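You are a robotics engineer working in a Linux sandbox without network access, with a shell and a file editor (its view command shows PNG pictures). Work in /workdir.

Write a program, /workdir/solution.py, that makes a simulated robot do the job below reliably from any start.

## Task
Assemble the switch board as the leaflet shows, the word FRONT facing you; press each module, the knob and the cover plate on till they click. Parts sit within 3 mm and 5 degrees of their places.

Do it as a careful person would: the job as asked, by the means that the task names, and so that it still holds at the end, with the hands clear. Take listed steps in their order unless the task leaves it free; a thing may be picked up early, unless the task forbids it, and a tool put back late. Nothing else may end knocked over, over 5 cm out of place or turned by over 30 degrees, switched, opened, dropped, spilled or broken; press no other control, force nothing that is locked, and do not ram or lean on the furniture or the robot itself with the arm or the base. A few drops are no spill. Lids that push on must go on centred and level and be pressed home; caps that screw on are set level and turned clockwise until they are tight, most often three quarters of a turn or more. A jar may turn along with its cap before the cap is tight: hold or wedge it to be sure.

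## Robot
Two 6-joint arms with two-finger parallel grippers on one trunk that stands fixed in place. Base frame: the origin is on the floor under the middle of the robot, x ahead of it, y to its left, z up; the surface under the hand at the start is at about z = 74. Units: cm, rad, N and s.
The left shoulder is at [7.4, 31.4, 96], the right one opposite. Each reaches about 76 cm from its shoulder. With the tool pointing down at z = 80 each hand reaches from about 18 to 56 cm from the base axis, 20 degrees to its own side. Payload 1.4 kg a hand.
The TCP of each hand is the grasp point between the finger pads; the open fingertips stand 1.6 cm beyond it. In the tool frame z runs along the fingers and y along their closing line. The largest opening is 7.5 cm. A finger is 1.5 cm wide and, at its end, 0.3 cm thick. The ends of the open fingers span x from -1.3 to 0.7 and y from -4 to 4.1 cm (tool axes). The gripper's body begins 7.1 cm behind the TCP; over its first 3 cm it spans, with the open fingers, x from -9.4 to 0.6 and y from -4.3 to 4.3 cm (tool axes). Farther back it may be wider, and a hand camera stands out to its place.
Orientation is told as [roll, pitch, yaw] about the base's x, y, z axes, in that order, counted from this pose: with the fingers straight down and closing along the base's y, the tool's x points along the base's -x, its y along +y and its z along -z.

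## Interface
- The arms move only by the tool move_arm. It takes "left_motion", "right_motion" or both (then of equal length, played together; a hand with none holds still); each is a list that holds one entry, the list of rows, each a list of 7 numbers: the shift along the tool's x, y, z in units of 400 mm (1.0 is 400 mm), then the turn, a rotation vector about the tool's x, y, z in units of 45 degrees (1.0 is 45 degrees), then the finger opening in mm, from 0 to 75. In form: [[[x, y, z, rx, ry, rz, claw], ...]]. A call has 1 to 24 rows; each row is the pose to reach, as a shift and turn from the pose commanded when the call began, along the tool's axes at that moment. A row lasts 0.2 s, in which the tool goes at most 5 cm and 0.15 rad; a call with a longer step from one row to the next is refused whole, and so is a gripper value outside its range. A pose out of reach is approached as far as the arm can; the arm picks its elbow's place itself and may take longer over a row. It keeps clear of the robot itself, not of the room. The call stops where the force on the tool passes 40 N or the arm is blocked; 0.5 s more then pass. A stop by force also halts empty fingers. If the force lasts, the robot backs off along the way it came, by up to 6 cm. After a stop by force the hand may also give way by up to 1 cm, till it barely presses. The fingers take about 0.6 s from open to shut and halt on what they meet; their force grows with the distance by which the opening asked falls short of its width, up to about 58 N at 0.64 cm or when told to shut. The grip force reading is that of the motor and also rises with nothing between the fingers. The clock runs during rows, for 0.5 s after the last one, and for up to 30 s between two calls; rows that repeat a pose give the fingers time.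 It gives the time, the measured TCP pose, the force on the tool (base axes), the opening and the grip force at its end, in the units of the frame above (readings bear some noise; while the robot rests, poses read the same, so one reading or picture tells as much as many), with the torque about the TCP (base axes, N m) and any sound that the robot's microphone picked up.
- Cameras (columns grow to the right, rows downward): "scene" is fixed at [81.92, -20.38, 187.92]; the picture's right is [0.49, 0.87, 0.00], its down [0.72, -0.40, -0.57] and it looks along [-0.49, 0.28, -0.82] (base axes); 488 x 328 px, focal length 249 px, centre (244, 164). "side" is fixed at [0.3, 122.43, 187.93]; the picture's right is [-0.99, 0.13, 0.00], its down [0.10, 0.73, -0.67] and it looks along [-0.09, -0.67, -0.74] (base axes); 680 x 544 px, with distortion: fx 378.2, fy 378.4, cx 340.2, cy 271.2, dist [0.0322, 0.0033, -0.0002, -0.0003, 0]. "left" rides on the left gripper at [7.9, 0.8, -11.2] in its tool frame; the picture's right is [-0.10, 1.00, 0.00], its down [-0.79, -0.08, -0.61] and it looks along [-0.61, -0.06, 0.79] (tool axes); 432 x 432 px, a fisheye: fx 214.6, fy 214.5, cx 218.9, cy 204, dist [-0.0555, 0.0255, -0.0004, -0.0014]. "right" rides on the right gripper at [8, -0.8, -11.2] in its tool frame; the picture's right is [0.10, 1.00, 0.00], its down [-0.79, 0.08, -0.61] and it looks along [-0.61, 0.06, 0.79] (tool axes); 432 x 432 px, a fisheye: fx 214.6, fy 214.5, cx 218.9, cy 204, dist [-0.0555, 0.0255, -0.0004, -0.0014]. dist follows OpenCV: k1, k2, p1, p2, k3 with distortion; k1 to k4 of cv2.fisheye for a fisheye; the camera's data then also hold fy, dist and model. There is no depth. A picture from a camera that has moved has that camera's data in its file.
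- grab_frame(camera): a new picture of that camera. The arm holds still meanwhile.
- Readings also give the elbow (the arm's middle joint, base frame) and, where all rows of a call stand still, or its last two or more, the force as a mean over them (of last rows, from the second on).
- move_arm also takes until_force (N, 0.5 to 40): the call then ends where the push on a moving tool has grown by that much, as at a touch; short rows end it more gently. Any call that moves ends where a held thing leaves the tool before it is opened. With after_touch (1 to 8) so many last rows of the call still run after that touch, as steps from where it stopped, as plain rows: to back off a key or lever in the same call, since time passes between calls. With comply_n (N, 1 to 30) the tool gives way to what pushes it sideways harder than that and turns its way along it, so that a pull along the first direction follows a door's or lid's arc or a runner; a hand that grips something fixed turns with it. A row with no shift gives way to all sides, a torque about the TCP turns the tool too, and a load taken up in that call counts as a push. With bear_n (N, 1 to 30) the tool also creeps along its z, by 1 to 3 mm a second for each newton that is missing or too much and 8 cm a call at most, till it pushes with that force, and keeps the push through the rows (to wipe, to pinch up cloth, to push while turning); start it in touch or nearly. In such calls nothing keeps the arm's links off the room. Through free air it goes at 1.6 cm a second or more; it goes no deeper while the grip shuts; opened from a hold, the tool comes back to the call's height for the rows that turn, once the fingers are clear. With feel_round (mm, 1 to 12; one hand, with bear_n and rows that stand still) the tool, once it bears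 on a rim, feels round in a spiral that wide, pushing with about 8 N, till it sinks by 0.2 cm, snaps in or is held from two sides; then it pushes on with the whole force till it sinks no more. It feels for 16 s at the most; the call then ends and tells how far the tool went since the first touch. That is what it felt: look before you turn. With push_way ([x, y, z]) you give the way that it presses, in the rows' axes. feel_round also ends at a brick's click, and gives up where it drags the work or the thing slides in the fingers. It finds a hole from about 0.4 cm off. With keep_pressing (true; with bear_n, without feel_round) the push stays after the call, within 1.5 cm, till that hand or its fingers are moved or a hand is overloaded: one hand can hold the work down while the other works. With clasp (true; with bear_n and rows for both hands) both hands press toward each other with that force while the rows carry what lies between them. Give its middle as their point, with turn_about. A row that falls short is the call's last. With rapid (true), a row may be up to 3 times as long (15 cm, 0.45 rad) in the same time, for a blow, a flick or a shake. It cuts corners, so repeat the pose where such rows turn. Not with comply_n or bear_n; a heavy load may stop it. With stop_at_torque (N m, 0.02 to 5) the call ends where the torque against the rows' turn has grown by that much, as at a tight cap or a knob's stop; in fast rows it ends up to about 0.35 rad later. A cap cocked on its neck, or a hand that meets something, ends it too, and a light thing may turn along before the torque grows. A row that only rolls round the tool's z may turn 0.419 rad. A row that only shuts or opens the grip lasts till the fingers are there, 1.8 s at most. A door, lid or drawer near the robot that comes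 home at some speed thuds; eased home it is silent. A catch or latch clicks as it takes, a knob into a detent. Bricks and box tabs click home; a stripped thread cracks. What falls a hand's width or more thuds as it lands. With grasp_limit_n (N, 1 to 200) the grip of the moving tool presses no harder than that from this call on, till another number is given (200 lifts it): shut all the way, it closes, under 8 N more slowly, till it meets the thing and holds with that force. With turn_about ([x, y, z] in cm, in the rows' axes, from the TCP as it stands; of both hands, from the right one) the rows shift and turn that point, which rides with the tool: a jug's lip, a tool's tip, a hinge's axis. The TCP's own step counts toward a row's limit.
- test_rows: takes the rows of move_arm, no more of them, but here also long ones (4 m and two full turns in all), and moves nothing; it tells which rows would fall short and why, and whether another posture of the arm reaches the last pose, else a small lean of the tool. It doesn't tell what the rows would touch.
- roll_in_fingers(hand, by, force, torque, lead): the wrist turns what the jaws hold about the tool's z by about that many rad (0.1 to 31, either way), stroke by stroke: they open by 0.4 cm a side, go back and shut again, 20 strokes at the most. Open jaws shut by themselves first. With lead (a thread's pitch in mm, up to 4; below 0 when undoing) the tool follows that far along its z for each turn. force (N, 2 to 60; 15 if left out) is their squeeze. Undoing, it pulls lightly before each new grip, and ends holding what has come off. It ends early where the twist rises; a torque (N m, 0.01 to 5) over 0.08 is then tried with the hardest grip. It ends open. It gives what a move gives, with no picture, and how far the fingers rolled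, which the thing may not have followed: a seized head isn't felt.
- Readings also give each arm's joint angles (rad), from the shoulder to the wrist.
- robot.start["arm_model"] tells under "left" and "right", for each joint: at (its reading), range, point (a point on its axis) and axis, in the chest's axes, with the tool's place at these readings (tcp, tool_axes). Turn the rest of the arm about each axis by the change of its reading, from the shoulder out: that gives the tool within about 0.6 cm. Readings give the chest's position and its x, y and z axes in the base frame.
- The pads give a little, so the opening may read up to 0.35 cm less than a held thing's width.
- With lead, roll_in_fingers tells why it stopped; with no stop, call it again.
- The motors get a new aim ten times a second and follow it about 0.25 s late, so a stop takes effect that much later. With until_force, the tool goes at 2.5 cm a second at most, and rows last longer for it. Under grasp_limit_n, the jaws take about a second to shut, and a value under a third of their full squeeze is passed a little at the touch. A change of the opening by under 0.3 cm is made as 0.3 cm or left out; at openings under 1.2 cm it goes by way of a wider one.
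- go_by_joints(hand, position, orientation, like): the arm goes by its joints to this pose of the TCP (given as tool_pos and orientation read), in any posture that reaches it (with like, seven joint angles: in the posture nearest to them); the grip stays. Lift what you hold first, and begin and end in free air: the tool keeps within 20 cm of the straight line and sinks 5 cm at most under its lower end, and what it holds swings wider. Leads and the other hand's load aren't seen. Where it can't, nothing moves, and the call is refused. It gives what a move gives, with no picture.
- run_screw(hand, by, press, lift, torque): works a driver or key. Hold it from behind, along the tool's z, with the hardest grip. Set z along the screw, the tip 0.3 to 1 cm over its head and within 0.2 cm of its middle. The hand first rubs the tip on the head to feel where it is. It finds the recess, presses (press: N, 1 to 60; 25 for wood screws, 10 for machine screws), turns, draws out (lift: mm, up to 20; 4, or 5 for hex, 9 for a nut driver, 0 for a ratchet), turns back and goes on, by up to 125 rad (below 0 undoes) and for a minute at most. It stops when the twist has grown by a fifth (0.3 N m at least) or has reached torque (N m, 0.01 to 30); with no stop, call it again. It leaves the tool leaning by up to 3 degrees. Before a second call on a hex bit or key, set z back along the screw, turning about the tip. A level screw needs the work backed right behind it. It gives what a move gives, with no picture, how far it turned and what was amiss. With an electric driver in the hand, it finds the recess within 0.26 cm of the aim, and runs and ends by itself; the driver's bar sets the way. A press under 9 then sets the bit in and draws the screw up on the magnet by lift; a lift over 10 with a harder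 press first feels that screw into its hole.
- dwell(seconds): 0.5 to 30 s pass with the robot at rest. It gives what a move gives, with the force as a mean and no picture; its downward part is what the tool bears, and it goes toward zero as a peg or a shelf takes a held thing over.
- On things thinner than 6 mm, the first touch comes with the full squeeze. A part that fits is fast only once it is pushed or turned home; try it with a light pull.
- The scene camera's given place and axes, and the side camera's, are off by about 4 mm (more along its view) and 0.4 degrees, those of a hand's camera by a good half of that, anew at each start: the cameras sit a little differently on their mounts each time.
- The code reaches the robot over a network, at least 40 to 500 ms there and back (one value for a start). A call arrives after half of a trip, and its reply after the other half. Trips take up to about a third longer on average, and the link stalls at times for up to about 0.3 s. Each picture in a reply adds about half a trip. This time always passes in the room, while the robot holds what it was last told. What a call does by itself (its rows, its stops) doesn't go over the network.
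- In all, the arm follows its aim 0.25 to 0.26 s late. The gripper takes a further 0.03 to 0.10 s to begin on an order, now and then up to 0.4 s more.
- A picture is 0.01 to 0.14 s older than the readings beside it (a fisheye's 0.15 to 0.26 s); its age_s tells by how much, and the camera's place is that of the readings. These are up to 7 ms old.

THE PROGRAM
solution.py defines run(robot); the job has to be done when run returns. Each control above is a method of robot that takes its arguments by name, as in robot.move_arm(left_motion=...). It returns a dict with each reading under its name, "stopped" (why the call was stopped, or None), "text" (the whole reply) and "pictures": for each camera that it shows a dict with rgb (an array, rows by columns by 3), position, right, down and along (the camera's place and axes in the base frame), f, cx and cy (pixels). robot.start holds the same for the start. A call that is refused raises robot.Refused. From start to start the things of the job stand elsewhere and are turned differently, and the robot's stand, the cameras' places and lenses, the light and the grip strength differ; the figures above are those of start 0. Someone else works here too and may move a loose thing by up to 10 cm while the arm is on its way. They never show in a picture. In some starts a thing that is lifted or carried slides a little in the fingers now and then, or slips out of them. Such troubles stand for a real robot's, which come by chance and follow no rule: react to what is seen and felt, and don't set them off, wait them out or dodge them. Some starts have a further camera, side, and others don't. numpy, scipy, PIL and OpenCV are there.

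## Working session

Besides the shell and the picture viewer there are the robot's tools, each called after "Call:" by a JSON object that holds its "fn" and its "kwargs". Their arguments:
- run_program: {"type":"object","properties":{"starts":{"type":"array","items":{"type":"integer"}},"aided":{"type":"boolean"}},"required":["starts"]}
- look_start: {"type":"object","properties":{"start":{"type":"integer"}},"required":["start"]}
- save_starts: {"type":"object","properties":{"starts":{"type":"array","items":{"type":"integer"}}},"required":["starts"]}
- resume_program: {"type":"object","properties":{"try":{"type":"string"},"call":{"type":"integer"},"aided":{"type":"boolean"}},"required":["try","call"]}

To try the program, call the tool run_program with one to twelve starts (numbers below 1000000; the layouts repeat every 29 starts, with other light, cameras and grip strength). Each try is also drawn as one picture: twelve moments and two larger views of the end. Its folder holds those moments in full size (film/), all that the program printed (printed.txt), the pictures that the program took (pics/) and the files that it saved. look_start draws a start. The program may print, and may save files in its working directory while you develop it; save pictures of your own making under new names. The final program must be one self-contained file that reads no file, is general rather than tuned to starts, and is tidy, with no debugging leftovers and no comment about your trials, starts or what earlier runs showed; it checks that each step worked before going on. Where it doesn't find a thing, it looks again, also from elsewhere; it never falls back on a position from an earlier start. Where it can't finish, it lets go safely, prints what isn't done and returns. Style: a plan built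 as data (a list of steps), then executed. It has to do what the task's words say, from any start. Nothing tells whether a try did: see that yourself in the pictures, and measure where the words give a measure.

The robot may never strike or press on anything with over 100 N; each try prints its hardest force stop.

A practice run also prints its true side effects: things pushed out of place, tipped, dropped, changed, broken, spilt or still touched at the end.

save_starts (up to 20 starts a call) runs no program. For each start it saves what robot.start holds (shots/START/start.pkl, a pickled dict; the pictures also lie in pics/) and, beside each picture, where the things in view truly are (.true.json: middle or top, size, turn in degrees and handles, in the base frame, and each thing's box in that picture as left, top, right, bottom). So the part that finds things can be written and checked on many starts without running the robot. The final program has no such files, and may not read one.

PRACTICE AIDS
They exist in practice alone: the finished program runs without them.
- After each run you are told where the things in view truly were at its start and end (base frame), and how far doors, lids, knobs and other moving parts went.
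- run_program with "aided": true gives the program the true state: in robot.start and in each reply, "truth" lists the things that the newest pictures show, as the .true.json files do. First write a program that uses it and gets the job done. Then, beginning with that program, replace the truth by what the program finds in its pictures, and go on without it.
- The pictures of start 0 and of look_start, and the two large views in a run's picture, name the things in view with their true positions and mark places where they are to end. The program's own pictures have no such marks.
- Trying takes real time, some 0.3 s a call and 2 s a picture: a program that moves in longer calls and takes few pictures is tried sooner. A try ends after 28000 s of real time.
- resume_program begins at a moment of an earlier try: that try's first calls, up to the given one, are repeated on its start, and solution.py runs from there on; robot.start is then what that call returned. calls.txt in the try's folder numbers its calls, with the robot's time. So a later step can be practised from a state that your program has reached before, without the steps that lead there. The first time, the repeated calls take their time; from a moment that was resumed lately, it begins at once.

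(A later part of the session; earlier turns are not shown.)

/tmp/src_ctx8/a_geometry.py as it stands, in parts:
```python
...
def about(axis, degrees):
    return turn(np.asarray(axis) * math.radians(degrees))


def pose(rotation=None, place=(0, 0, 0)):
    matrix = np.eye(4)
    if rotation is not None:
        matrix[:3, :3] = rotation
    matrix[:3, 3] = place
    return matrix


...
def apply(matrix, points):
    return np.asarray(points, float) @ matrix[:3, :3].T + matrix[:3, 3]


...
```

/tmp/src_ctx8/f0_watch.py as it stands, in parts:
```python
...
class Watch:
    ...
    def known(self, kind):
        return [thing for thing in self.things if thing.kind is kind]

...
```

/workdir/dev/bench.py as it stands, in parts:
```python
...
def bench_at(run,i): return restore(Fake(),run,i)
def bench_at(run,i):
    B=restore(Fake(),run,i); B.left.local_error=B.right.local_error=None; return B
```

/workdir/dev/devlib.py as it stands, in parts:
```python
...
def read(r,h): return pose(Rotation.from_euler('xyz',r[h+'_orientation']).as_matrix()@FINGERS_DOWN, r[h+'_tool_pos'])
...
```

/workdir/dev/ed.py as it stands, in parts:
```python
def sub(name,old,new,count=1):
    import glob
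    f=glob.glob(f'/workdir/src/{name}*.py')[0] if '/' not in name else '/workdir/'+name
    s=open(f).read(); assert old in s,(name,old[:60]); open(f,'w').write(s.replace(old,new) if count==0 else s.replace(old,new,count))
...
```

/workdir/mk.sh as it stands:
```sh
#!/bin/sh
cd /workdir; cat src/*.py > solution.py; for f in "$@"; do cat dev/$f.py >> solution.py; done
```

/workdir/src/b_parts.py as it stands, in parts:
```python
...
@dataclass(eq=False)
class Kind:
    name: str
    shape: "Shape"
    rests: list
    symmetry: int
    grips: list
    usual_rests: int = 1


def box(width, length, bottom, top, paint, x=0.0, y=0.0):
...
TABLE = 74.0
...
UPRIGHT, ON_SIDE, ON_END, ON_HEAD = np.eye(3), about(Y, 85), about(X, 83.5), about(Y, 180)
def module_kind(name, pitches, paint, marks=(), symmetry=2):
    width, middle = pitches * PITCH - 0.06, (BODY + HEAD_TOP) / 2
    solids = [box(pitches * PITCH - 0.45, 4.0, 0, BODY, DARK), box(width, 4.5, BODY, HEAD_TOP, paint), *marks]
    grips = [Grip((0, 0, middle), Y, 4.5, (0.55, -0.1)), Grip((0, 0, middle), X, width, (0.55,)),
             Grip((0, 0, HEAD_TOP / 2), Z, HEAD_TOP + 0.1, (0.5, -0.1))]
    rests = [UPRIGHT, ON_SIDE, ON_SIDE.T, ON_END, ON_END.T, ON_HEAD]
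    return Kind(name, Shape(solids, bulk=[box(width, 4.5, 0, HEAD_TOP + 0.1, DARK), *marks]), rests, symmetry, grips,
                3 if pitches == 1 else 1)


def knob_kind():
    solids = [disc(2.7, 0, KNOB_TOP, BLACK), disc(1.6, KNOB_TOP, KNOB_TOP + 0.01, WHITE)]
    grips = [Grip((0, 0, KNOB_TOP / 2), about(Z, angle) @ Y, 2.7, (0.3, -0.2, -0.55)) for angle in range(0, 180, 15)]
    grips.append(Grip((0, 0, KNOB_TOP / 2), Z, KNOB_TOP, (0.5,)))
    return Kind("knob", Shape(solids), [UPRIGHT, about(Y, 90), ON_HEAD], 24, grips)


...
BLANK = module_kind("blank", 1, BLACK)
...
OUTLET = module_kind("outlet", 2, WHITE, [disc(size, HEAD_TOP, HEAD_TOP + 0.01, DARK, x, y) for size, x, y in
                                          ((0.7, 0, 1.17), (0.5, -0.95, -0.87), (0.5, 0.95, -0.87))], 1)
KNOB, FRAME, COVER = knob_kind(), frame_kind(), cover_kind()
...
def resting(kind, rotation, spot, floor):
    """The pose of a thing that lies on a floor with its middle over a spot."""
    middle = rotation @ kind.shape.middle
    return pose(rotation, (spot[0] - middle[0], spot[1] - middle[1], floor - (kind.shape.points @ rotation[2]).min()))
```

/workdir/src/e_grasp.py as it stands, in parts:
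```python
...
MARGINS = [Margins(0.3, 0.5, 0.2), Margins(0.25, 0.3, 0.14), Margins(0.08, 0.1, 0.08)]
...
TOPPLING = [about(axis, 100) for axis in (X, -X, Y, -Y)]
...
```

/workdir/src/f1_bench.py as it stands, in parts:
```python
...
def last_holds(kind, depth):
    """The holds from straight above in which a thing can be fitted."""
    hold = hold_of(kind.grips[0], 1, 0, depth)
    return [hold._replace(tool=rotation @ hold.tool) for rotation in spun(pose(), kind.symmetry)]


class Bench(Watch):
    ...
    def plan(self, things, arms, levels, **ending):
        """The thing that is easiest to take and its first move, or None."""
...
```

```bash
cd /workdir; cat src/d1_arm.py src/e_grasp.py
```

```text
class Trouble(Exception):
    """A step did not go as it should."""


WIDE_OPEN, PAD_GIVE = 7.5, 0.085
JOINT_STIFFNESS = np.array([80, 80, 80, 10, 10, 10])
JOINT_FRICTION = np.array([0.006, 0.012, -0.010, 0.009, -0.009, 0.009])
FADING = (1, 1, -0.85, -0.85, 0.65, 0.65, -0.45, -0.45, 0.25, 0)
POSTURE_ERROR = np.diag(np.square([0.25, 0.25, 0.25, 0.012, 0.012, 0.012]))
READING_ERRORS = np.diag(np.square([0.008, 0.009, 0.016, 0.056, 0.02, 0.033, 0.4, 0.4, 0.4]))


class Arm:
    """Moves one hand. Poses are true ones: the errors of the joints' readings are learnt from pictures."""

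    def __init__(self, robot, side):
        self.robot, self.side, self.reply = robot, side, robot.start
        self.model = Kinematics(robot.start, side)
        self.aim, self.aim_is_sure, self.opening = self.reading, True, WIDE_OPEN
        picture = robot.start["pictures"][side]
        self.given_mount, self.wood = inverse(self.reading) @ camera_reading(picture), wood_tone(picture)
        self.asides = [View(picture, self.given_mount, self.reading, self.gap, self.wood).fingers_aside(self.gap)]
        offsetting = np.eye(9)
        offsetting[6:, :6] = -self.model.chain(self.model.angles(pose(FINGERS_DOWN, (44, self.model.base[1], 85))))[1][:3]
        self.errors, self.errors_spread = np.zeros(9), offsetting @ READING_ERRORS @ offsetting.T
        self.local_error, self.clicks = None, 0

    @property
    def reading(self):
        rotation = Rotation.from_euler("xyz", self.reply[self.side + "_orientation"]).as_matrix()
        return pose(rotation @ FINGERS_DOWN, self.reply[self.side + "_tool_pos"])

    @property
    def gap(self):
        return self.reply[self.side + "_finger_gap"]

    @property
    def trail(self):
        """How far the joints stay behind their aim."""
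        return self.model.angles(self.aim) - self.model.angles(self.reading)

    @property
    def mount(self):
        return shifted(self.given_mount, -np.median(self.asides) * Y)

    @property
    def tool(self):
        return self.true_pose(self.reading)

    def tool_at(self, angles):
        """The hand's true pose at some joint readings; the errors are six joints' offsets and a shift."""
        tool = shifted(self.model.tool(angles + self.errors[:6]), self.errors[6:])
        return tool if self.local_error is None else tool @ self.local_error

    def true_pose(self, reading):
        return self.tool_at(self.model.angles(reading))

    def angles(self, tool):
        """The joint readings at which the hand truly has this pose."""
        tool = tool if self.local_error is None else tool @ inverse(self.local_error)
        return self.model.angles(shifted(tool, -self.errors[6:])) - self.errors[:6]

    def margin(self, tool):
        return self.model.margin(self.angles(tool))

    def listen(self, reply):
        self.clicks += bool(re.search("heard:.*(snap|click)", reply["text"]))
        return reply

    def view(self):
        picture = self.listen(self.robot.grab_frame(camera=self.side))["pictures"][self.side]
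        tool = self.true_pose(camera_reading(picture) @ inverse(self.given_mount))
        view = View(picture, self.mount, tool, self.gap, self.wood)
        if self.opening == WIDE_OPEN:
            self.asides.append(np.median(self.asides) + view.fingers_aside(self.gap))
        return view

    def doubt(self, tool):
        """How unsure a pose of the hand is, and how that goes with the errors of the readings."""
        motion = np.c_[self.model.chain(self.angles(tool) + self.errors[:6])[1], np.eye(6, 3)]
        shared = self.errors_spread @ motion.T * (self.local_error is None)
        return motion @ shared + POSTURE_ERROR, shared

    def learn(self, expected, found, spread):
        """Take in that a picture shows the hand at another pose than was expected."""
        angles, (before, shared) = self.angles(expected), self.doubt(expected)
        gain = shared @ np.linalg.inv(before)
        self.errors = self.errors + gain @ difference(found, expected)
        self.errors_spread = self.errors_spread - 0.7 * gain @ (before - spread) @ gain.T
        self.local_error = None
        self.local_error = inverse(self.tool_at(angles)) @ found

    def send(self, path, give=4.0):
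        """Play joint angles as rows, one every 0.2 s; the hand has to end within some give of the last."""
        for first in range(0, len(path), 24):
            places, rows = [self.model.tool(angles) for angles in path[first:first + 24]], []
            for place in places:
                step = inverse(self.aim) @ place
                rows.append([*step[:3, 3] / 40, *turn_vector(step[:3, :3]) / (math.pi / 4), 10 * self.opening])
            try:
                self.reply = self.listen(self.robot.move_arm(**{self.side + "_motion": [np.array(rows).tolist()]}))
            except self.robot.Refused as refusal:
                raise Trouble(f"a move of the {self.side} arm was refused") from refusal
            self.aim = places[-1]
            if self.reply["stopped"] or "out of reach" in self.reply["text"] or apart(self.reading, self.aim)[0] > give:
                self.aim, self.aim_is_sure = self.reading, False
                raise Trouble(f"the {self.side} arm was stopped short")

    def renew_aim(self):
        """After a stop, tell the robot outright where the hand is to be, as rows count from the commanded pose."""
        if not self.aim_is_sure:
            turns = Rotation.from_matrix(self.aim[:3, :3] @ FINGERS_DOWN).as_euler("xyz")
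            with contextlib.suppress(self.robot.Refused):
                self.reply = self.robot.go_by_joints(hand=self.side, position=self.aim[:3, 3].tolist(),
                                                     orientation=turns.tolist(), like=self.reply[self.side + "_joint angles"])
                self.aim_is_sure = True

    def eased(self, waypoints, pace=1.0):
        """Rows that lead from the present aim through waypoints, starting and ending gently."""
        waypoints = np.array([self.model.angles(self.aim), *waypoints])
        places = [self.model.tool(angles) for angles in waypoints]
        rows = [max(*np.divide(apart(a, b), (4.2, 7.2)), np.abs(change).max() / 0.15, 1e-6) / pace
                for a, b, change in zip(places, places[1:], np.diff(waypoints, axis=0))]
        progress = np.r_[0, np.cumsum(rows)]
        time = np.linspace(0, 1, math.ceil(1.5 * progress[-1]) + 2)[1:]
        wanted = progress[-1] * time ** 2 * (3 - 2 * time)
        return list(np.array([np.interp(wanted, progress, column) for column in waypoints.T]).T)

    def line(self, start, goal):
        """Joint angles along the straight way to a pose."""
        if self.margin(goal) < 0:
            raise Trouble(f"a pose is out of the {self.side} arm's reach")
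        return [self.angles(blend(start, goal, share)) for share in (0.25, 0.5, 0.75, 1)]

    def move(self, *goals, pace=0.4, shake=0.0, trail=0.0):
        """Go straight from pose to pose, aiming off by a trail; a fading shake frees the joints from their friction."""
        starts = (self.tool_at(self.model.angles(self.aim) - trail), *goals)
        path = self.eased(np.vstack([self.line(start, goal) for start, goal in zip(starts, goals)]) + trail, pace)
        ending = FADING if shake else (0, 0)
        self.send(path + [path[-1] + shake * share * JOINT_FRICTION for share in ending])

    def go_on(self, *goals, pace=0.3):
        self.move(*goals, pace=pace, trail=self.trail)

    def set_fingers(self, opening):
        self.opening = min(opening, WIDE_OPEN)
        self.send([self.model.angles(self.aim)] * 4)

    def rise(self, height):
        """Go straight up, as nearly as the joints' ranges allow."""
        start, goal = self.true_pose(self.aim), shifted(self.tool, height * Z)
        way = [self.angles(blend(start, goal, share)) for share in (0.25, 0.5, 0.75, 1)]
        path = self.eased(np.clip(way, *(self.model.limits + (0.02, -0.02)).T), 0.4)
        self.send(path + path[-1:] * 2)

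    def ease_off(self):
        """Stay where the hand is, and press no more."""
        self.send(self.eased([self.model.angles(self.reading)], 0.5))

    def press(self, tool, forces):
        """Press straight down over a pose, harder and harder, till something clicks or the robot won't go on."""
        clicks = self.clicks
        with contextlib.suppress(Trouble):
            for force in forces:
                angles = self.angles(shifted(tool, (self.tool[2, 3] - tool[2, 3]) * Z))
                angles -= force * self.model.chain(angles)[1][2] / 100 / JOINT_STIFFNESS
                self.send(self.eased([angles], 0.3) + [angles], give=math.inf)
                if self.clicks > clicks or self.tool[2, 3] < tool[2, 3] - 1.5:
                    break
        with contextlib.suppress(Trouble):
            self.move(shifted(tool, (self.tool[2, 3] - tool[2, 3]) * Z))

# ---------------------------------------------------------------- choosing grasps and ways

Hold = namedtuple("Hold", "tool width merit")
Move = namedtuple("Move", "merit arm hold opening target")
Margins = namedtuple("Margins", "floor things joints")
MARGINS = [Margins(0.3, 0.5, 0.2), Margins(0.25, 0.3, 0.14), Margins(0.08, 0.1, 0.08)]
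GRAZING = [Margins(-0.2, -0.15, 0.05), Margins(-0.2, -0.5, 0.03)]
HOVER = 5.0
CAMERA, WRIST = (8.5, 0, -11.7), (-4.4, 0, -16.6)
PLAYS = (0.6, 0.9, 1.4, 2.2)
TOPPLING = [about(axis, 100) for axis in (X, -X, Y, -Y)]
BODY_FRONT, WORK_AREA_END = 17.0, 72.0
APPROACH_ANGLES = [sign * angle for angle in (0, 10, 20, 30, 40, 55, 65, 75, 85) for sign in (1, -1)][1:]


def hold_of(grip, sign, angle, depth, merit=0.0):
    """The tool's pose on a thing: closing along a grip's axis, the fingertips some depth past its point."""
    way = about(grip.axis, angle) @ (X if grip.axis[2] else -Z)
    axes = np.array([np.cross(sign * grip.axis, way), sign * grip.axis, way]).T
    return Hold(pose(axes, grip.point + axes @ (0.1, 0, depth - FINGERTIP)), grip.width, merit)


def all_holds(thing):
    """The holds on those of its kind's grips that a thing has; one of the frame's is a module that it gets later."""
    return [hold_of(grip, sign, angle + half_turn, depth, depth - grip.depths[0])
            for grip in thing.kind.grips if thing.shape.distance(np.array(grip.point)) < 0 for depth in grip.depths
            for sign in (1, -1) for angle in APPROACH_ANGLES for half_turn in (0, 180)]


@functools.cache
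def hand_points(gap):
    """Points on the fingers, the gripper's body, the camera and the wrist, and the room that each one needs."""
    points = [(x, y, -7.1) for x in np.linspace(-9.6, 0.6, 5) for y in np.linspace(-4.3, 4.3, 5)]
    for side in (-1, 1):
        sections = finger_sections(gap, side)
        for lower, upper, spacing in zip(sections, sections[1:], (0.5, 0.75, 1, 1.6)):
            for section in np.linspace(lower, upper, round(1.6 / spacing), endpoint=False):
                count = 2 + int(np.ptp(section[:, 0]) / spacing)
                points += list(np.linspace(section[:2], section[2:], count).reshape(-1, 3))
    points = np.array([*points, (4, 0, -11.7), CAMERA, WRIST])
    return points, 0.05 * (FINGERTIP - points[:, 2]) + np.r_[np.zeros(len(points) - 2), 1.5, 1.5]


def room(tools, gap, things, load=None, floor=TABLE):
    """For each pose of the tool, how far the hand and its load keep from the table, the robot and the things."""
    points, needs = hand_points(round(gap, 1))
    if load is not None:
        points, needs = np.vstack([points, load]), np.r_[needs, np.full(len(load), 0.7)]
    tools = np.asarray(tools)
    points = points @ tools[:, :3, :3].transpose(0, 2, 1) + tools[:, None, :3, 3]
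    distance = np.min([points[..., 2] - floor, points[..., 0] - BODY_FRONT, WORK_AREA_END - points[..., 0]], axis=0)
    for thing in things:
        local = apply(inverse(thing.pose), points)
        near = (np.abs(local - thing.shape.middle) < thing.shape.bounds[1] - thing.shape.middle + 3).all(-1)
        if near.any():
            distance[near] = np.minimum(distance[near], thing.shape.bulk.distance(local[near]))
    return (distance - needs).min(1)


class Router:
    """Finds a way for a thing, on which it is set down and taken anew as often as need be.

    The way ends with the thing at a goal pose or, where last holds are given, in one of them.
    Misses are poses of the tool at which a grasp has failed."""

    def __init__(self, thing, others, arms, margins, misses, goal=None, last_holds=()):
        self.thing, self.others, self.arms, self.margins = thing, others, arms, margins
        self.misses, self.goal = misses, goal
        self.holds, self.last_count = [*last_holds, *all_holds(thing)], len(last_holds)
        self.tools = np.array([hold.tool for hold in self.holds])

    def from_above(self, place):
        """Which holds close sideways and come from above."""
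        up = place[2, :3] @ self.tools[:, :3, :3]
        return (np.abs(up[:, 1]) < 0.2) & (up[:, 0] > -0.87) & (up[:, 0] < 0.6) & (up[:, 2] < 0)

    def rate(self, arm, place, numbers):
        """Merit and opening of those holds that the arm can take on the thing at a place."""
        by_width, rated = {}, {}
        for number in numbers:
            tool = place @ self.tools[number]
            margin = arm.margin(tool)
            margin = min(margin, arm.margin(shifted(tool, HOVER * Z))) if margin > self.margins.joints else margin
            if margin > self.margins.joints:
                by_width.setdefault(self.holds[number].width, []).append((number, tool, margin))
        trays = [thing for thing in self.others if not thing.kind.grips]
        loose = [thing for thing in self.others if thing.kind.grips]
        for width, group in by_width.items():
            tools = [tool for _, tool, _ in group]
            below, beside = room(tools, width, trays), room(tools, width, loose, floor=0)
            for opening in (min(width + play, WIDE_OPEN) for play in PLAYS):
                below = np.minimum(below, room(tools, opening, trays))
                beside = np.minimum(beside, room(tools, opening, loose, floor=0))
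                own = room(tools, opening, [self.thing.at(place)], floor=0)
                around = np.minimum(beside, own)
                for index in np.flatnonzero((below > self.margins.floor) & (around > self.margins.things) & (own > 0)):
                    number, tool, margin = group[index]
                    merit = (self.holds[number].merit + 2 * min(below[index], 0.6) + 3 * min(around[index], 0.9)
                             + 2 * min(margin, 0.45) - 1.5 * tool[2, 2]
                             - 2 * sum(np.less(apart(tool, miss), (2, 35)).all() for miss in self.misses))
                    rated[number] = max((merit, opening), rated.get(number, ()))
        return rated

    def best_move(self, place, targets):
        """The best move to one of the targets, given as (pose, merit); with no targets, into a last hold."""
        for arm in self.arms if targets else self.arms[:1]:
            fitting = [self.from_above(target) for target, _ in targets] or [np.arange(len(self.holds)) < self.last_count]
            starts = self.rate(arm, place, np.flatnonzero(self.from_above(place) & np.any(fitting, axis=0)))
            best = sorted(starts, key=lambda number: -starts[number][0])[:40]
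            moves = [] if targets else [Move(starts[n][0], arm, self.holds[n], starts[n][1], None) for n in best]
            for (target, worth), fits in zip(targets, fitting):
                moves += [Move(starts[n][0] + (merit + worth) / 2, arm, self.holds[n], starts[n][1], target)
                          for n, (merit, _) in self.rate(arm, target, [n for n in best if fits[n]]).items()]
            if moves:
                return max(moves, key=lambda move: move.merit)
        return None

    def stations(self, rest, spot):
        """The free poses of the thing at a spot on the table, in one of its rests."""
        places = [resting(self.thing.kind, about(Z, yaw) @ rest, spot, TABLE) for yaw in range(0, 360, 30)]
        return [place for place in places if keeps_clear(self.thing.at(place), self.others)]

    def first_move(self, spot):
        """The first move of the shortest way by a spot on the table, or None; a part on its head is toppled."""
        targets = [] if self.goal is None else [(self.goal, 0)]
        rests = self.thing.kind.rests + (TOPPLING if self.thing.pose[2, 2] < -0.9 else [])
        while not (move := self.best_move(self.thing.pose, targets)) and spot:
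            onward = [[(station, step.merit) for station in self.stations(rest, spot)
                       if (step := self.best_move(station, targets))] for rest in rests]
            targets, rests = sum(onward, []), [rest for rest, found in zip(rests, onward) if not found]
            if not targets:
                return None
        return move


def keeps_clear(thing, others, margin=0.5):
    points = apply(thing.pose, thing.shape.points[::3])
    return all(other.shape.distance(apply(inverse(other.pose), points)).min() > margin for other in others
               if reach2d(other.middle, thing.middle) < other.shape.radius + thing.shape.radius + 1)


def travel(arm, goal, things, load=None, pace=0.9):
    """Go to a pose through free air, in an arch that is high enough."""
    arm.renew_aim()
    arm.local_error = None
    if arm.margin(goal) < 0:
        raise Trouble(f"a pose is out of the {arm.side} arm's reach")
    start, shares = arm.true_pose(arm.aim), np.linspace(0, 1, 17)[1:]
    by_joints = [arm.angles(start) + share * (arm.angles(goal) - arm.angles(start)) for share in shares]
    turns = [arm.tool_at(angles)[:3, :3] for angles in by_joints]
    wanted, ways = min(1.0, 0.8 * room([start, goal], arm.opening, things, load).min()), []
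    for arch in (0, 1.5, 3, 5, 8, 12):
        way = []
        for share, rotation, plain in zip(shares, turns, by_joints):
            lift = arch * min(1, 5 * share, 5 * (1 - share))
            angles = arm.angles(pose(rotation, (1 - share) * start[:3, 3] + share * goal[:3, 3] + lift * Z))
            way.append(angles if arm.model.margin(angles) > 0 else plain)
        clear = room([arm.tool_at(angles) for angles in way], arm.opening, things, load).min()
        ways.append((clear, way))
        if clear >= wanted:
            break
    path = arm.eased(max(ways, key=lambda entry: entry[0])[1], pace)
    arm.send(path + [path[-1]] * 2)
```

```bash
cd /workdir; cat src/f0_watch.py src/f1_bench.py
```

```text
# ---------------------------------------------------------------- keeping track of the things

def lookout(x, y, yaw, tilt):
    """The pose of the tool that has its camera high over a point."""
    rotation = about(Z, yaw) @ about(Y, -tilt) @ FINGERS_DOWN
    return pose(rotation, (x, y, 101) - rotation @ (7.9, 0, -11.2))


LOOKOUTS = [("left", lookout(34, 22, 0, 22)), ("left", lookout(34, 6, -35, 20)), ("left", lookout(24, 8, -45, 0)),
            ("left", lookout(24, 32, 0, 0)), ("left", lookout(36, 42, -15, 20)), ("left", lookout(44, 28, -10, 35)),
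            ("right", lookout(35, -28, 0, 20)), ("right", lookout(28, -10, 40, 15)), ("right", lookout(24, -32, 0, 0))]
FIRST_LOOKOUTS = LOOKOUTS[:4] + LOOKOUTS[6:8]


class Watch:
    """The two arms, and what their cameras have shown of the things on the table."""

    def __init__(self, robot, kinds):
        self.left, self.right = Arm(robot, "left"), Arm(robot, "right")
        self.things, self.expected, self.board_shape = [], Counter([*TRAYS, *kinds]), FRAME.shape
        self.held, self.in_hand, self.seated, self.busy, self.lost_at, self.given_up = None, None, None, None, None, []

    def others(self, thing):
        return [other for other in self.things if other is not thing]

    def known(self, kind):
        return [thing for thing in self.things if thing.kind is kind]

    def missing(self):
        return [kind for kind, count in self.expected.items() if len(self.known(kind)) < count]

    def models(self, search, own=None):
        """The looks of the missing things that a search is for, and of one more kind."""
        return [Thing(kind, shape=self.board_shape if kind is FRAME else None)
                for kind in search.kinds if kind is own or kind in self.missing()]

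    def travel(self, arm, tool):
        if self.busy is not arm:
            self.park(self.right if arm is self.left else self.left)
            self.busy = arm
        load = apply(self.in_hand, self.held.shape.points[::7]) if self.held else None
        travel(arm, tool, self.others(self.held), load)

    def park(self, arm):
        side = 1 if arm is self.left else -1
        travel(arm, pose(about(Z, 20 * side) @ FINGERS_DOWN, (28, 44 * side, 96)), self.things)

    def calibrate(self, arm, tray):
        """Learn how a hand truly leans from the outline of a tray below it."""
        view, search, tries = arm.view(), SEARCH_FOR[tray], []
        expected, spread = view.tool, arm.doubt(view.tool)[0]
        for pitch in (0, -0.07, 0.07):
            view.tool = start = nudged(expected, spread[4] / spread[4, 4] * pitch)
            for spot in odd_spots(view, search, [])[:2]:
                view.tool = start
                guess = guesses(view, search, [Thing(tray, slack=ANYWHERE)], [], spot)[0]
                after = fit(view, [guess], spread, (18, *WIDE_FIT))
                tries.append((*rating(view, guess, []), guess, view.tool, after))
        _, believable, guess, found, after = max(tries, key=lambda entry: entry[0], default=[None] * 5)
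        if believable:
            arm.learn(expected, found, after)
            self.things.append(Thing(tray, guess.pose))
        return believable

    def check_grip(self, arm):
        if self.held and arm.gap < 0.7:
            lost, self.held = self.held, None
            self.things, self.lost_at = self.others(lost), arm.tool[:3, 3]
            raise Trouble(f"the {lost.kind.name} slipped out of the fingers")

    def look(self, arm, trust_grip=False):
        """Take a picture, and bring the hand's pose and the list of things up to date."""
        self.check_grip(arm)
        view = arm.view()
        if self.held:
            self.held.pose = view.tool @ self.in_hand
        shown = [thing for thing in self.things
                 if view.share_in_sight(thing) > 0.2 and not (trust_grip and thing is self.held)]
        expected, doubted = view.tool, []
        if shown:
            hidden = [thing for thing in self.things if thing not in shown]
            doubted, spread = align(view, shown, hidden, arm.doubt(expected)[0], arm.local_error is None)
            arm.learn(expected, view.tool, spread)
        if self.held in shown:
            self.in_hand = inverse(view.tool) @ self.held.pose
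        elif self.held:
            self.held.pose = view.tool @ self.in_hand
        self.revise(view, doubted)
        return view

    def revise(self, view, doubted):
        """Check on the things that are in doubt, and search the picture for those that are missing."""
        if any(kind in SQUARE_MODULES for kind in self.missing()):
            doubted += [thing for thing in self.things if thing.kind in SQUARE_MODULES and thing not in doubted]
        for thing in self.others(self.held):
            if thing.crosswise > 0:
                thing.pose, thing.crosswise = spun(thing.pose, 4)[1], -thing.crosswise
        if COVER in self.missing() and self.known(COVER_TRAY) and (cover := by_outline(view, self.things)):
            self.things.append(cover)
        for thing in doubted:
            self.identify(view, thing)
        for search in SEARCHES[1:]:
            self.discover(view, search)

    def discover(self, view, search):
        tried = []
        while len(tried) < 20 and (models := self.models(search)):
            spots = [spot for spot in odd_spots(view, search, self.things) if all(reach2d(spot, old) > 1.2 for old in tried)]
            if not spots:
                return
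            tried.append(spots[0])
            if models[0].kind in PARTS and COVER_TRAY in bases_under(spots[0], self.things):
                continue
            if view.overlooks(models[0].at(resting(models[0].kind, UPRIGHT, spots[0], TABLE))):
                thing = recognise(view, models, self.things, spots[0])
                self.things += [thing] if thing and view.overlooks(thing) else []

    def identify(self, view, thing):
        """Where a thing is well in sight, find anew what it is and how it lies, or strike it off if it is gone."""
        others = self.others(thing)
        (count,), (supported,) = support(view, [thing], others)
        if thing is self.held or not view.overlooks(thing) or count < 0.2 * len(thing.shape.points):
            return
        models = self.models(SEARCH_FOR[thing.kind], thing.kind)
        rival = recognise(view, models, others, thing.middle) if thing is not self.seated else None
        if rival is None:
            total, area = gain(view, thing, others)
            if total < 0.6 * area and thing.kind is not COVER or supported < 0.55 * LEAST_SUPPORT[thing.kind]:
                self.things, self.lost_at = others, thing.middle
        elif alike(rival, thing):
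            thing.pose = min(twins(rival), key=lambda twin: apart(twin, thing.pose)[1])
        elif (rival.kind in SQUARE_MODULES and thing.kind in SQUARE_MODULES and rival.pose[2, 2] > 0.9
              or rating(view, rival, others)[0] > 1.05 * rating(view, thing, others)[0]):
            self.things = [*others, rival]

    def survey(self, lookouts):
        for side, tool in lookouts:
            arm, tray = (self.left, MODULE_TRAY) if side == "left" else (self.right, COVER_TRAY)
            if self.held and arm is not self.busy:
                continue
            arm.opening = arm.opening if self.held else WIDE_OPEN
            self.travel(arm, tool)
            if self.known(tray) or self.calibrate(arm, tray):
                self.look(arm)

    def find(self, kind):
        """The things of a kind; if anything has gone missing, look round, first where it was lost."""
        near = (40, 20) if self.lost_at is None else self.lost_at
        if not self.known(kind) or not self.held and self.missing() != self.given_up:
            for entry in sorted(LOOKOUTS, key=lambda entry: reach2d(entry[1][:3, 3], near)):
                if not self.known(kind) or not self.held and self.missing():
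                    self.survey([entry])
            self.given_up = self.missing()
        if not self.known(kind):
            raise Trouble(f"the {kind.name} is nowhere to be seen")
        return self.known(kind)

# ---------------------------------------------------------------- handling things

def last_holds(kind, depth):
    """The holds from straight above in which a thing can be fitted."""
    hold = hold_of(kind.grips[0], 1, 0, depth)
    return [hold._replace(tool=rotation @ hold.tool) for rotation in spun(pose(), kind.symmetry)]


class Bench(Watch):
    """Takes things up and sets them down."""

    def __init__(self, robot, kinds):
        super().__init__(robot, kinds)
        self.origin, self.opening, self.misses, self.vain_presses = None, None, [], 0

    @property
    def board(self):
        if not self.known(FRAME):
            raise Trouble("the frame is not where it was")
        return self.known(FRAME)[0]

    def clicked(self):
        """Whether the thing that sits on the board has clicked since it was picked up."""
        return self.seated is not None and self.left.clicks + self.right.clicks > 0

    def on_board(self, things):
        """Those of some things that lie loose on the board."""
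        return [thing for thing in things if thing.kind in FITTED and FRAME in bases_under(thing.middle, self.things)]

    def near_edge(self, y):
        """How far out the table is free of trays, to either side of a y."""
        points = [apply(tray.pose, tray.shape.points) for tray in self.things if tray.kind in TRAYS]
        return min((x for x, side, _ in itertools.chain(*points) if abs(side - y) < 10), default=math.inf)

    def spots(self, kind):
        """Places on the table where a thing may be set down to be taken anew."""
        ys, distance = {FRAME: ((7, 13, 1, -4), 11), COVER: ((-28, -34), 11)}.get(kind, ((30, 37, 23, 44, 50), 8.5))
        spots = [(min(self.near_edge(y) - distance, 34), y) for y in ys]
        spots += list(itertools.product((41, 48), (43, 50))) if kind in PARTS else []
        return [spot for spot in spots if not self.missing() or self.lost_at is None or reach2d(spot, self.lost_at) > 6]

    def plan(self, things, arms, levels, **ending):
        """The thing that is easiest to take and its first move, or None."""
        for margins in levels:
            routers = [Router(thing, self.others(thing), arms, margins, self.misses, **ending) for thing in things]
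            for spot in (None, *self.spots(things[0].kind)):
                moves = [(router.thing, move) for router in routers if (move := router.first_move(spot))]
                if moves:
                    return max(moves, key=lambda entry: entry[1].merit)
        return None

    def make_room(self, thing, levels):
        """A part near a thing and the move that takes it out of the way, or None."""
        parts = [(thing.shape.distance(apply(inverse(thing.pose), part.middle)), part)
                 for part in self.others(thing) if part.kind in PARTS]
        for distance, part in sorted(parts, key=lambda entry: entry[0]):
            for margins, spot in itertools.product(levels, self.spots(part.kind)[::-1]):
                if distance < 7 and reach2d(spot, thing.middle) > thing.shape.radius + 9:
                    router = Router(part, self.others(part), [self.left], margins, self.misses)
                    stations = [(station, 0) for rest in part.kind.rests for station in router.stations(rest, spot)]
                    if stations and (move := router.best_move(part.pose, stations)):
                        return part, move
        return None

    def take(self, kind, arms, **ending):
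        """Move a thing on, grasp by grasp, till it rests at the goal or is held in one of the last holds."""
        if self.held:
            self.recover()
        for _ in range(8):
            things = self.on_board(self.find(kind)) or self.known(kind)
            planned = (self.plan(things, arms, MARGINS, **ending) or self.make_room(things[0], MARGINS)
                       or self.plan(things, arms, GRAZING, **ending) or self.make_room(things[0], GRAZING))
            if not planned:
                self.survey(LOOKOUTS[:2])
                raise Trouble(f"there is no way to take the {kind.name}")
            thing, move = planned
            if self.pick(thing, move):
                if move.target is None:
                    return
                self.put(move.arm, move.target)
                if move.target is ending.get("goal"):
                    return
        raise Trouble(f"the {kind.name} could not be got hold of")

    def pick(self, thing, move):
        """Grasp a thing and lift it; tells whether that worked."""
        arm, planned, hold = move.arm, thing.pose, move.hold.tool

        def still_there():
            return thing in self.things and np.less(apart(thing.pose, planned), (1.2, 12)).all()

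        arm.opening = move.opening
        self.travel(arm, shifted(planned @ hold, HOVER * Z))
        view = self.look(arm)
        if still_there():
            self.identify(view, thing)
        if not still_there():
            return False
        arm.move(shifted(thing.pose @ hold, 3.2 * Z))
        self.look(arm)
        if not still_there():
            arm.rise(HOVER)
            return False
        arm.go_on(thing.pose @ hold)
        self.look(arm)
        if apart(arm.tool, thing.pose @ hold)[0] > 0.25 and still_there():
            arm.move(thing.pose @ hold, shake=0.8)
            self.look(arm)
        askew = difference(inverse(thing.pose @ hold) @ arm.tool, np.eye(4))
        arm.set_fingers(0)
        missed = abs(arm.gap + PAD_GIVE - move.hold.width) > 0.22 or thing not in self.things
        if missed:
            self.misses.append(arm.tool)
        elif thing.slack is RESTING:
            thing.suspect(np.abs(hold[:3, 1]) @ (X - Y) * (arm.gap + PAD_GIVE - np.mean(2 * thing.shape.bounds[1, :2])))
        if missed or thing.crosswise > 0:
            arm.set_fingers(move.opening)
            arm.rise(HOVER)
            self.look(arm)
            return False
        self.in_hand = inverse(hold @ nudged(np.eye(4), askew * (1, 0, 1, 0, 1, 0)))
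        self.held, self.origin, self.opening, self.seated, thing.slack = thing, thing.pose, move.opening, None, IN_HAND
        self.left.clicks = self.right.clicks = 0
        board = bases_under(thing.middle, self.things).get(FRAME)
        arm.rise(HOVER)
        view = self.look(arm)
        if board and support(view, [board], self.others(board))[1][0] < LEAST_SUPPORT[FRAME]:
            self.set_down(arm, self.origin)
            raise Trouble(f"the board comes up with the {thing.kind.name}")
        return True

    def release(self, arm, opening):
        self.held.pose = arm.tool @ self.in_hand
        arm.ease_off()
        arm.set_fingers(opening)
        self.held.slack, self.held = ANYHOW, None

    def put(self, arm, place):
        thing = self.held
        self.travel(arm, shifted(place, 3.5 * Z) @ inverse(self.in_hand))
        self.look(arm)
        if place is not self.origin and not keeps_clear(thing.at(place), self.others(thing), 0):
            raise Trouble(f"the place for the {thing.kind.name} is not free")
        self.set_down(arm, place)

    def set_down(self, arm, place):
        thing = self.held
        arm.move(shifted(place, -0.35 * Z) @ inverse(self.in_hand), pace=0.3)
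        self.release(arm, self.opening)
        thing.pose = shifted(place, (thing.pose - place)[:3, 3] * (1, 1, 0))
        thing.slack = slack_at(thing, self.things)
        arm.rise(HOVER)
        self.look(arm)

    def mount(self, thing, place):
        """From now on a thing is a part of the board, at a place in the board's frame."""
        board, offset = self.board, place[:3, 3]
        solids = [solid for solid in board.shape.solids
                  if not (solid.paint == SHADE and np.all((offset > solid.low)[:2] & (offset < solid.high)[:2]))]
        solids += [solid._replace(low=offset + solid.low, high=offset + solid.high)
                   for solid in thing.shape.solids if offset[2] + solid.high[2] > FRAME_TOP + 0.1]
        board.shape = self.board_shape = Shape(solids, 0.35)
        self.things, self.seated = self.others(thing), None
        self.expected[thing.kind] -= 1
        self.misses, self.vain_presses = [], 0

    def recover(self):
        """After trouble: get the hand clear, and put back what it still holds."""
        arm = self.busy
        if arm:
            with contextlib.suppress(Trouble):
                self.check_grip(arm)
            arm.rise(HOVER)
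            self.look(arm)
        if self.held:
            level = self.origin[:3, :3]
            places = [resting(self.held.kind, about(Z, yaw) @ level, spot, TABLE)
                      for spot in self.spots(self.held.kind) for yaw in range(0, 360, 45)]
            places = [self.origin, *(place for place in places if keeps_clear(self.held.at(place), self.others(self.held)))]
            self.put(arm, max(places, key=lambda place: min(0.04, *(
                arm.margin(shifted(place, height * Z) @ inverse(self.in_hand)) for height in (-0.35, 3.5)))))
```

Call:
{"fn": "resume_program", "kwargs": {"try": "049_start308", "call": 580, "aided": true}}

```text
start 308: the program ran to its end; ended at 1113 s after 43 calls; force stops 0; side effects: none; picture: runs/051_start308/film.png
truly, at the start (base frame, cm): switch board frame middle [56.6, -4.7, 76.0], turned 7.0 degrees; white switch module middle [52.8, 24.8, 76.1], turned -90.0 degrees; white switch module middle [44.3, 30.0, 75.5], turned 146.0 degrees; black blank module middle [44.6, 18.8, 76.0], turned -90.0 degrees; white switch module middle [52.8, 12.8, 76.1], turned -90.0 degrees; fan regulator module middle [61.0, 29.8, 76.5], turned -90.0 degrees; green pilot light module middle [45.5, 13.6, 75.4], turned 104.0 degrees; red switch module middle [52.8, 18.8, 76.1], turned -90.0 degrees; three-pin outlet module middle [59.6, 22.7, 76.0], turned -100.0 degrees; white switch module middle [44.6, 24.8, 76.1], turned -90.0 degrees; black blank module middle [55.6, 31.0, 75.4], turned 22.0 degrees; round fan knob middle [62.2, 12.1, 75.2], turned -60.0 degrees; brown cover plate middle [52.1, -31.3, 76.6], turned -87.0 degrees; yellow t-shirt middle [40.4, 71.7, 76.8], its own corners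 (two of the hem, then the upper outer ends) [[38.1, 66.6, 74.1], [32.6, 76.8, 74.2], [32.2, 76.1, 74.2], [45.1, 69.3, 74.1]], the middle of its top edge [46.2, 76.5, 74.5], 19% lying open; cover tray middle [52.1, -31.3, 75.1], turned -87.0 degrees; module tray middle [52.8, 21.8, 74.7], turned -90.0 degrees
truly, at the end (base frame, cm): switch board frame middle [30.9, 6.9, 76.0], turned -90.0 degrees; white switch module middle [34.7, 5.8, 77.6], turned -90.0 degrees; white switch module middle [27.1, 3.5, 77.6], turned 89.0 degrees; black blank module middle [34.7, 8.0, 77.5], turned -90.0 degrees; white switch module middle [34.8, 10.3, 77.6], turned -91.0 degrees; fan regulator module middle [34.8, 2.4, 78.0], turned 90.0 degrees; green pilot light module middle [27.0, 12.5, 77.5], turned 90.0 degrees; red switch module middle [27.0, 10.3, 77.6], turned -90.0 degrees; three-pin outlet module middle [27.1, 6.9, 77.5], turned -90.0 degrees; white switch module middle [34.7, 12.5, 77.5], turned -90.0 degrees; black blank module middle [27.1, 1.3, 77.5], turned 90.0 degrees; round fan knob middle [34.8, 2.4, 80.0], turned -118.0 degrees; brown cover plate middle [30.9, 6.9, 78.4], turned 91.0 degrees; cover tray middle [52.1, -31.3, 75.1], turned -87.0 degrees; yellow t-shirt middle [40.4, 71.7, 76.8], its own corners (two of the hem, then the upper outer ends) [[38.1, 66.6, 74.1], [32.6, 76.8, 74.2], [32.2, 76.1, 74.2], [45.1, 69.3, 74.1]], the middle of its top edge [46.2, 76.5, 74.5], 19% lying open; module tray middle [52.8, 21.8, 74.7], turned -90.0 degrees
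```

```bash
cd /workdir; cat lg.sh; cat runs/051_start308/printed.txt; ./lg.sh 051_start308 '.' 200 | head -100
```

```text
#!/bin/sh
# unusual lines of a log
for d in /workdir/runs/$1*; do echo "== $d"; grep -v -E "heard: snap|^ *[0-9]+ +(True|off#|press 1)" $d/log.txt | sed -E 's/ +/ /g; s/ (left )?tilt/ t/; s/ merit [0-9.]+//; s/white switch/W/g; s/ call [0-9]+$//; s/(MOUNT [a-zA-Z ]+)\[.*board/\1/' | grep -E "${2:-.}" | cut -c1-${3:-150}; done
== /workdir/runs/051_start308
1026 #0 [('switch ', [30.9, 7.0, 76.0], -90.0, 0), ('white s', [27.1, 3.6, 77.6], 89.0, 1), ('brown c', [30.8, 6.9, 79.4], 89.0, 5)]
1039 #1 [('switch ', [30.9, 7.0, 76.0], -90.0, 0), ('white s', [27.1, 3.6, 77.6], 89.0, 1), ('brown c', [31.0, 7.0, 78.6], 90.0, 0)]
1042 #2 [('switch ', [30.9, 7.0, 76.0], -90.0, 0), ('white s', [27.1, 3.6, 77.6], 89.0, 1), ('brown c', [31.0, 7.0, 78.6], 90.0, 0)]
1054 #3 [('switch ', [30.9, 6.9, 76.0], -90.0, 0), ('white s', [27.1, 3.5, 77.6], 89.0, 1), ('brown c', [30.9, 6.8, 78.6], 91.0, 0)]
1058 #4 [('switch ', [30.9, 6.9, 76.0], -90.0, 0), ('white s', [27.1, 3.5, 77.6], 89.0, 1), ('brown c', [30.9, 6.8, 78.6], 91.0, 0)]
1074 #5 [('switch ', [30.9, 6.9, 76.0], -90.0, 0), ('white s', [27.1, 3.5, 77.6], 89.0, 1), ('brown c', [30.9, 6.9, 78.6], 91.0, 0)]
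1089 #6 [('switch ', [30.9, 6.9, 76.0], -90.0, 0), ('white s', [27.1, 3.5, 77.6], 89.0, 1), ('brown c', [30.9, 6.9, 78.6], 91.0, 0)]
1105 MOUNT cover  [ 31.16 6.71 -89.93] #7
1105 #7 [('switch ', [30.9, 6.9, 76.0], -90.0, 0), ('white s', [27.1, 3.5, 77.6], 89.0, 1), ('brown c', [30.9, 6.9, 78.4], 91.0, 0)]
1105 RESULT None
```

```bash
cd /workdir; cat dev/bench.py; cat /tmp/t.py; cat dev/resume.py; cat dev/spy.py
```

```text
exec(open('dev/load.py').read())
import time
np.set_printoptions(suppress=True,precision=2,linewidth=200)
exec(open('dev/resume.py').read())
class Fake:
    start=pickle.load(open('/workdir/shots/1/start.pkl','rb'))
def bench_at(run,i): return restore(Fake(),run,i)
def bench_at(run,i):
    B=restore(Fake(),run,i); B.left.local_error=B.right.local_error=None; return B
exec(open('dev/bench.py').read())
B=bench_at('049_start302',175); t=B.known(BLANK)[0]
kind=KNOB; t.kind=kind; t.shape=kind.shape; t.pose=resting(kind,about(Z,80)@ON_HEAD,(36.5,38),TABLE)
for m in MARGINS:
  R=Router(t,B.others(t),[B.left,B.right],m,[],last_holds=last_holds(kind,.3))
  for spot in B.spots(kind)[:2]:
    targets,rests=[],kind.rests+TOPPLING; out=[]
    while True:
        onward=[[(s,st.merit) for s in R.stations(rest,spot) if (st:=R.best_move(s,targets))] for rest in rests]
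        out.append([len(o) for o in onward])
        targets,rests=sum(onward,[]),[r for r,f in zip(rests,onward) if not f]
        if not targets: break
    print(m.joints,np.round(spot,1),out)

def restore(robot,run_name,index):
    """Bench as it was after look #index of an earlier run."""
    import glob,copy
    f=open(glob.glob(f'/workdir/runs/{run_name}*')[0]+'/looks.pkl','rb'); Ls=[]
    while len(Ls)<=index: Ls.append(pickle.load(f))
    now=robot.start; robot.start=pickle.load(open('/workdir/shots/1/start.pkl','rb'))
    B=Bench(robot,[s.kind for s in PLAN]); robot.start=now
    K={k.name:k for k in [*PARTS,*TRAYS,FRAME,COVER]}
    for arm in (B.left,B.right):
        l=([l for l in Ls if l['side']==arm.side] or [None])[-1]
        if l is None: arm.reply=now; arm.aim=arm.reading; continue
        arm.reply=now; arm.aim=arm.reading; arm.given_mount=l.get('given',l['mount']); arm.asides=[(arm.given_mount-l['mount'])[1,3]]; arm.wood=l['wood']; arm.errors=l['errors']; arm.errors_spread=l['spread']; arm.opening=arm.gap if arm.gap<7.2 else 7.5
    l=Ls[-1]; B.busy=getattr(B,l['side'])
    B.busy.local_error=None; B.busy.local_error=inverse(B.busy.tool)@l['tool2']
    for n,p,s,so in l['after']:
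        t=Thing(K[n],p.copy(),[x for x in (RESTING,IN_HAND,ANYHOW,s) if x==s][0]); B.things.append(t)
        if so: t.shape=B.board_shape=Shape([Solid(*x) for x in so],.35)
        if t.slack is IN_HAND: B.held=t; B.in_hand=inverse(l['tool2'])@p; B.busy.opening=0
    B.expected=Counter({K[n]:c for n,c in l['expected'].items()})
    return B


import pickle,time
np.set_printoptions(suppress=True,precision=2,linewidth=200)
LOGF=open('log.txt','w'); REC=open('looks.pkl','wb'); SPY=[]; VERBOSE=[]
def log(*a): print('%4.0f'%SPY[0].clock,*a,file=LOGF,flush=True)
def extra(r): return [l for l in r['text'].split('\n') if not l.startswith(('left_','right_','chest','clock','truth','left joints','right joints','stops so far'))]
def six(M): return np.r_[M[:3,3],np.degrees(turn_vector(M[:3,:3]))]
class Spy:
    def __init__(s,robot): s.r=robot; s.start=robot.start; s.Refused=robot.Refused; s.truth=None; s.pic=None; s.clock=0; s.n=0; s.calls=0; SPY.append(s)
    def __getattr__(s,n):
        f=getattr(s.r,n)
        def g(**k):
            s.calls+=1; r=f(**k); s.clock=r.get('clock',s.clock)
            if n=='grab_frame': s.pic=r['pictures'][k['camera']]; s.truth=r.get('truth')
            if n=='grab_frame' and 'heard' in r['text']: log('   grab',extra(r))
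            if n=='move_arm' and (extra(r) or r['stopped'] or VERBOSE): log('   call',s.calls,r['stopped'],[x[:230] for x in extra(r)],r[('left' if 'left_motion' in k else 'right')+'_ft_force'])
            return r
        return g
def _state(things): return [(t.kind.name,t.pose.copy(),t.slack,None if t.shape is t.kind.shape else [tuple(x) for x in t.shape.solids]) for t in things]
def _wrap(cls,name,f):
    old=getattr(cls,name); setattr(cls,name,lambda *a,**k:f(old,*a,**k))
def _look(old,B,arm,trust_grip=False):
    S=SPY[0]; was=list(B.things); rec=dict(side=arm.side,mount=arm.mount,given=arm.given_mount,wood=arm.wood,tool=arm.tool,gap=arm.gap,before=_state(was),reading=arm.reading,errors=arm.errors.copy(),spread=arm.errors_spread.copy(),first=arm.local_error is None,trust=trust_grip,in_hand=B.in_hand,held=was.index(B.held) if B.held else None,expected={k.name:n for k,n in B.expected.items()})
    v=old(B,arm,trust_grip); pic=dict(S.pic); pic['rgb']=cv2.imencode('.png',pic['rgb'][:280])[1]
    rec.update(pic=pic,truth=S.truth,tool2=v.tool.copy(),after=_state(B.things),clock=S.clock,call=S.calls); pickle.dump(rec,REC); REC.flush()
    ch=['-%s%s'%(t.kind.name,t.middle[:2].round()) for t in was if t not in B.things]+['+%s%s'%(t.kind.name,t.middle[:2].round()) for t in B.things if t not in was]
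    d=apart(rec['tool'],v.tool)
    if ch or d[0]>1 or d[1]>3: log('  look#%d'%S.n,'hand %.1f %.1f'%d,*ch)
    S.n+=1; return v
_wrap(Watch,'look',_look)
def _pick(old,B,t,mv):
    log('pick?',t.kind.name,t.middle.round(1),'up',t.pose[2,:3].round(1),mv.arm.side,'tilt %.0f'%math.degrees(math.asin((t.pose@mv.hold.tool)[2,0])),'w',mv.hold.width,'open %.1f'%mv.opening,'merit %.1f'%mv.merit,'last' if mv.target is None else mv.target[:2,3],'#%d call %d'%(SPY[0].n,SPY[0].calls))
    ok=old(B,t,mv); log('   ',ok,mv.arm.gap if ok else GAPS[-2:],six(B.in_hand@mv.hold.tool) if ok else ''); return ok
_wrap(Bench,'pick',_pick)
_bo=by_outline
def by_outline(view,others):
    t=_bo(view,others); log('   outline',t and (six(t.pose),support(view,[t],others))); return t
def _sf(old,arm,o):
    r=old(arm,o); GAPS.append(arm.gap); return r
GAPS=[]; _wrap(Arm,'set_fingers',_sf)
def _recover(old,B):
    import sys; log('RECOVER #%d call %d'%(SPY[0].n,SPY[0].calls)); return old(B)
_wrap(Bench,'recover',_recover)
def _trouble(s,*a): log('TROUBLE',*a); Exception.__init__(s,*a)
Trouble.__init__=_trouble
def _press(old,arm,tool,forces):
    n=SPY[0].calls; r=old(arm,tool,forces); log('press',arm.clicks,SPY[0].calls-n-1,six(inverse(tool)@arm.tool)); return r
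_wrap(Arm,'press',_press)
_sits=sits
def sits(bench,thing,step,play=1.0):
    r=_sits(bench,thing,step,play)
    if reach2d(thing.middle,bench.board.middle)<11: log('   off#%d'%(SPY[0].n-1),six(inverse(bench.board.pose@step.place)@thing.pose),r)
    return r
def _mount(old,B,t,place):
    log('MOUNT',t.kind.name,six(inverse(B.board.pose@place)@t.pose),'board',six(B.board.pose)[[0,1,5]],'#%d call %d'%(SPY[0].n,SPY[0].calls)); return old(B,t,place)
_wrap(Bench,'mount',_mount)
_run=run
def run(robot):
    t0=time.process_time(); _run(Spy(robot)); log('END cpu %.0f'%(time.process_time()-t0))
```

```bash
cd /workdir; rm -rf /tmp/src_ctx9; cp -r src /tmp/src_ctx9; cat dev/ed.py; python3 - <<'E'
exec(open('/workdir/dev/ed.py').read())
sub('b_','''    usual_rests: int = 1
''','''    usual_rests: int = 1
    leans: tuple = ()
''')
sub('b_','''                3 if pitches == 1 else 1)''','''                3 if pitches == 1 else 1, tuple(about(axis, 100) for axis in (X, -X, Y, -Y)))''')
sub('b_','''ON_HEAD], 24, grips)''','''ON_HEAD], 24, grips, leans=(about(Y, 100), about(Y, 20)))''')
sub('b_','''class Kind:
''','''class Kind:
    """A sort of thing. It can lie in its rests, and falls into one of them if it is let go in one of its leans."""
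''')
sub('e_','''TOPPLING = [about(axis, 100) for axis in (X, -X, Y, -Y)]
''','')
sub('e_','''or None; a part on its head is toppled."""''','''or None."""''')
sub('e_','''        rests = self.thing.kind.rests + (TOPPLING if self.thing.pose[2, 2] < -0.9 else [])''','''        rests = self.thing.kind.rests + [lean for lean in self.thing.kind.leans if lean[2, 2] > self.thing.pose[2, 2] + 0.5]''')
E
./mk.sh; cat > /tmp/t.py <<'E'
exec(open('dev/bench.py').read())
for kind,rot in ((KNOB,ON_HEAD),(KNOB,about(Y,90)),(BLANK,ON_HEAD),(OUTLET,ON_HEAD)):
  for yaw,spot in ((80,(36.5,38)),(10,(33,25)),(200,(40,45))):
    B=bench_at('049_start302',175); t=B.known(BLANK)[0]
    t.kind=kind; t.shape=kind.shape; t.pose=resting(kind,about(Z,yaw)@rot,spot,TABLE)
    t0=time.process_time(); out=[]
    for k in range(5):
        p=B.plan([t],[B.left,B.right],MARGINS,last_holds=last_holds(kind,.3 if kind is KNOB else .8))
        if not p: out.append('NONE'); break
        mv=p[1]; tl=math.degrees(math.asin((t.pose@mv.hold.tool)[2,0]))
        if mv.target is None: out.append('last'); break
        out.append('%s t%.0f->%.0f lean %.0f d%.2f'%(mv.arm.side,tl,math.degrees(math.asin((mv.target@mv.hold.tool)[2,0])),math.degrees(math.acos(mv.target[2,2])),mv.hold.merit))
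        R=mv.target[:3,:3]
        best=max(((about(Z,y)@r) for r in kind.rests for y in range(0,360,30)),key=lambda r:np.trace(r.T@R))
        t.pose=resting(kind,best,apply(mv.target,kind.shape.middle),TABLE)
    print(kind.name,yaw,out,'%.1fs'%(time.process_time()-t0))
E
python3 /tmp/t.py
```

```text
def sub(name,old,new,count=1):
    import glob
    f=glob.glob(f'/workdir/src/{name}*.py')[0] if '/' not in name else '/workdir/'+name
    s=open(f).read(); assert old in s,(name,old[:60]); open(f,'w').write(s.replace(old,new) if count==0 else s.replace(old,new,count))
def cut(name,start,end,new):
    import glob
    f=glob.glob(f'/workdir/src/{name}*.py')[0] if '/' not in name else '/workdir/'+name
    s=open(f).read(); a=s.index(start); b=s.index(end,a) if end else len(s); open(f,'w').write(s[:a]+new+s[b:])
knob 80 ['left t30->-50 lean 100 d0.00', 'left t35->-35 lean 20 d0.00', 'last'] 1.4s
knob 10 ['left t30->-50 lean 100 d0.00', 'left t35->-35 lean 20 d0.00', 'last'] 1.5s
knob 200 ['left t-0->-0 lean 180 d0.00', 'left t30->-50 lean 100 d0.00', 'left t35->-35 lean 20 d0.00', 'last'] 2.9s
knob 80 ['left t25->-45 lean 20 d0.00', 'last'] 0.4s
knob 10 ['left t25->-45 lean 20 d0.00', 'last'] 0.4s
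knob 200 ['left t-35->35 lean 20 d0.00', 'last'] 0.4s
blank 80 ['left t30->-50 lean 100 d-0.65', 'left t30->-55 lean 0 d0.00', 'last'] 5.7s
blank 10 ['left t30->-50 lean 100 d-0.65', 'left t30->-55 lean 0 d0.00', 'last'] 5.7s
blank 200 ['left t0->0 lean 180 d-0.65', 'left t30->-50 lean 100 d-0.65', 'left t30->-55 lean 0 d0.00', 'last'] 11.7s
outlet 80 ['left t30->-50 lean 100 d-0.65', 'left t30->-55 lean 0 d0.00', 'last'] 5.1s
outlet 10 ['left t30->-50 lean 100 d-0.65', 'left t30->-55 lean 0 d0.00', 'last'] 5.1s
outlet 200 ['left t0->0 lean 180 d-0.65', 'left t30->-50 lean 100 d-0.65', 'left t30->-55 lean 0 d0.00', 'last'] 10.8s
```

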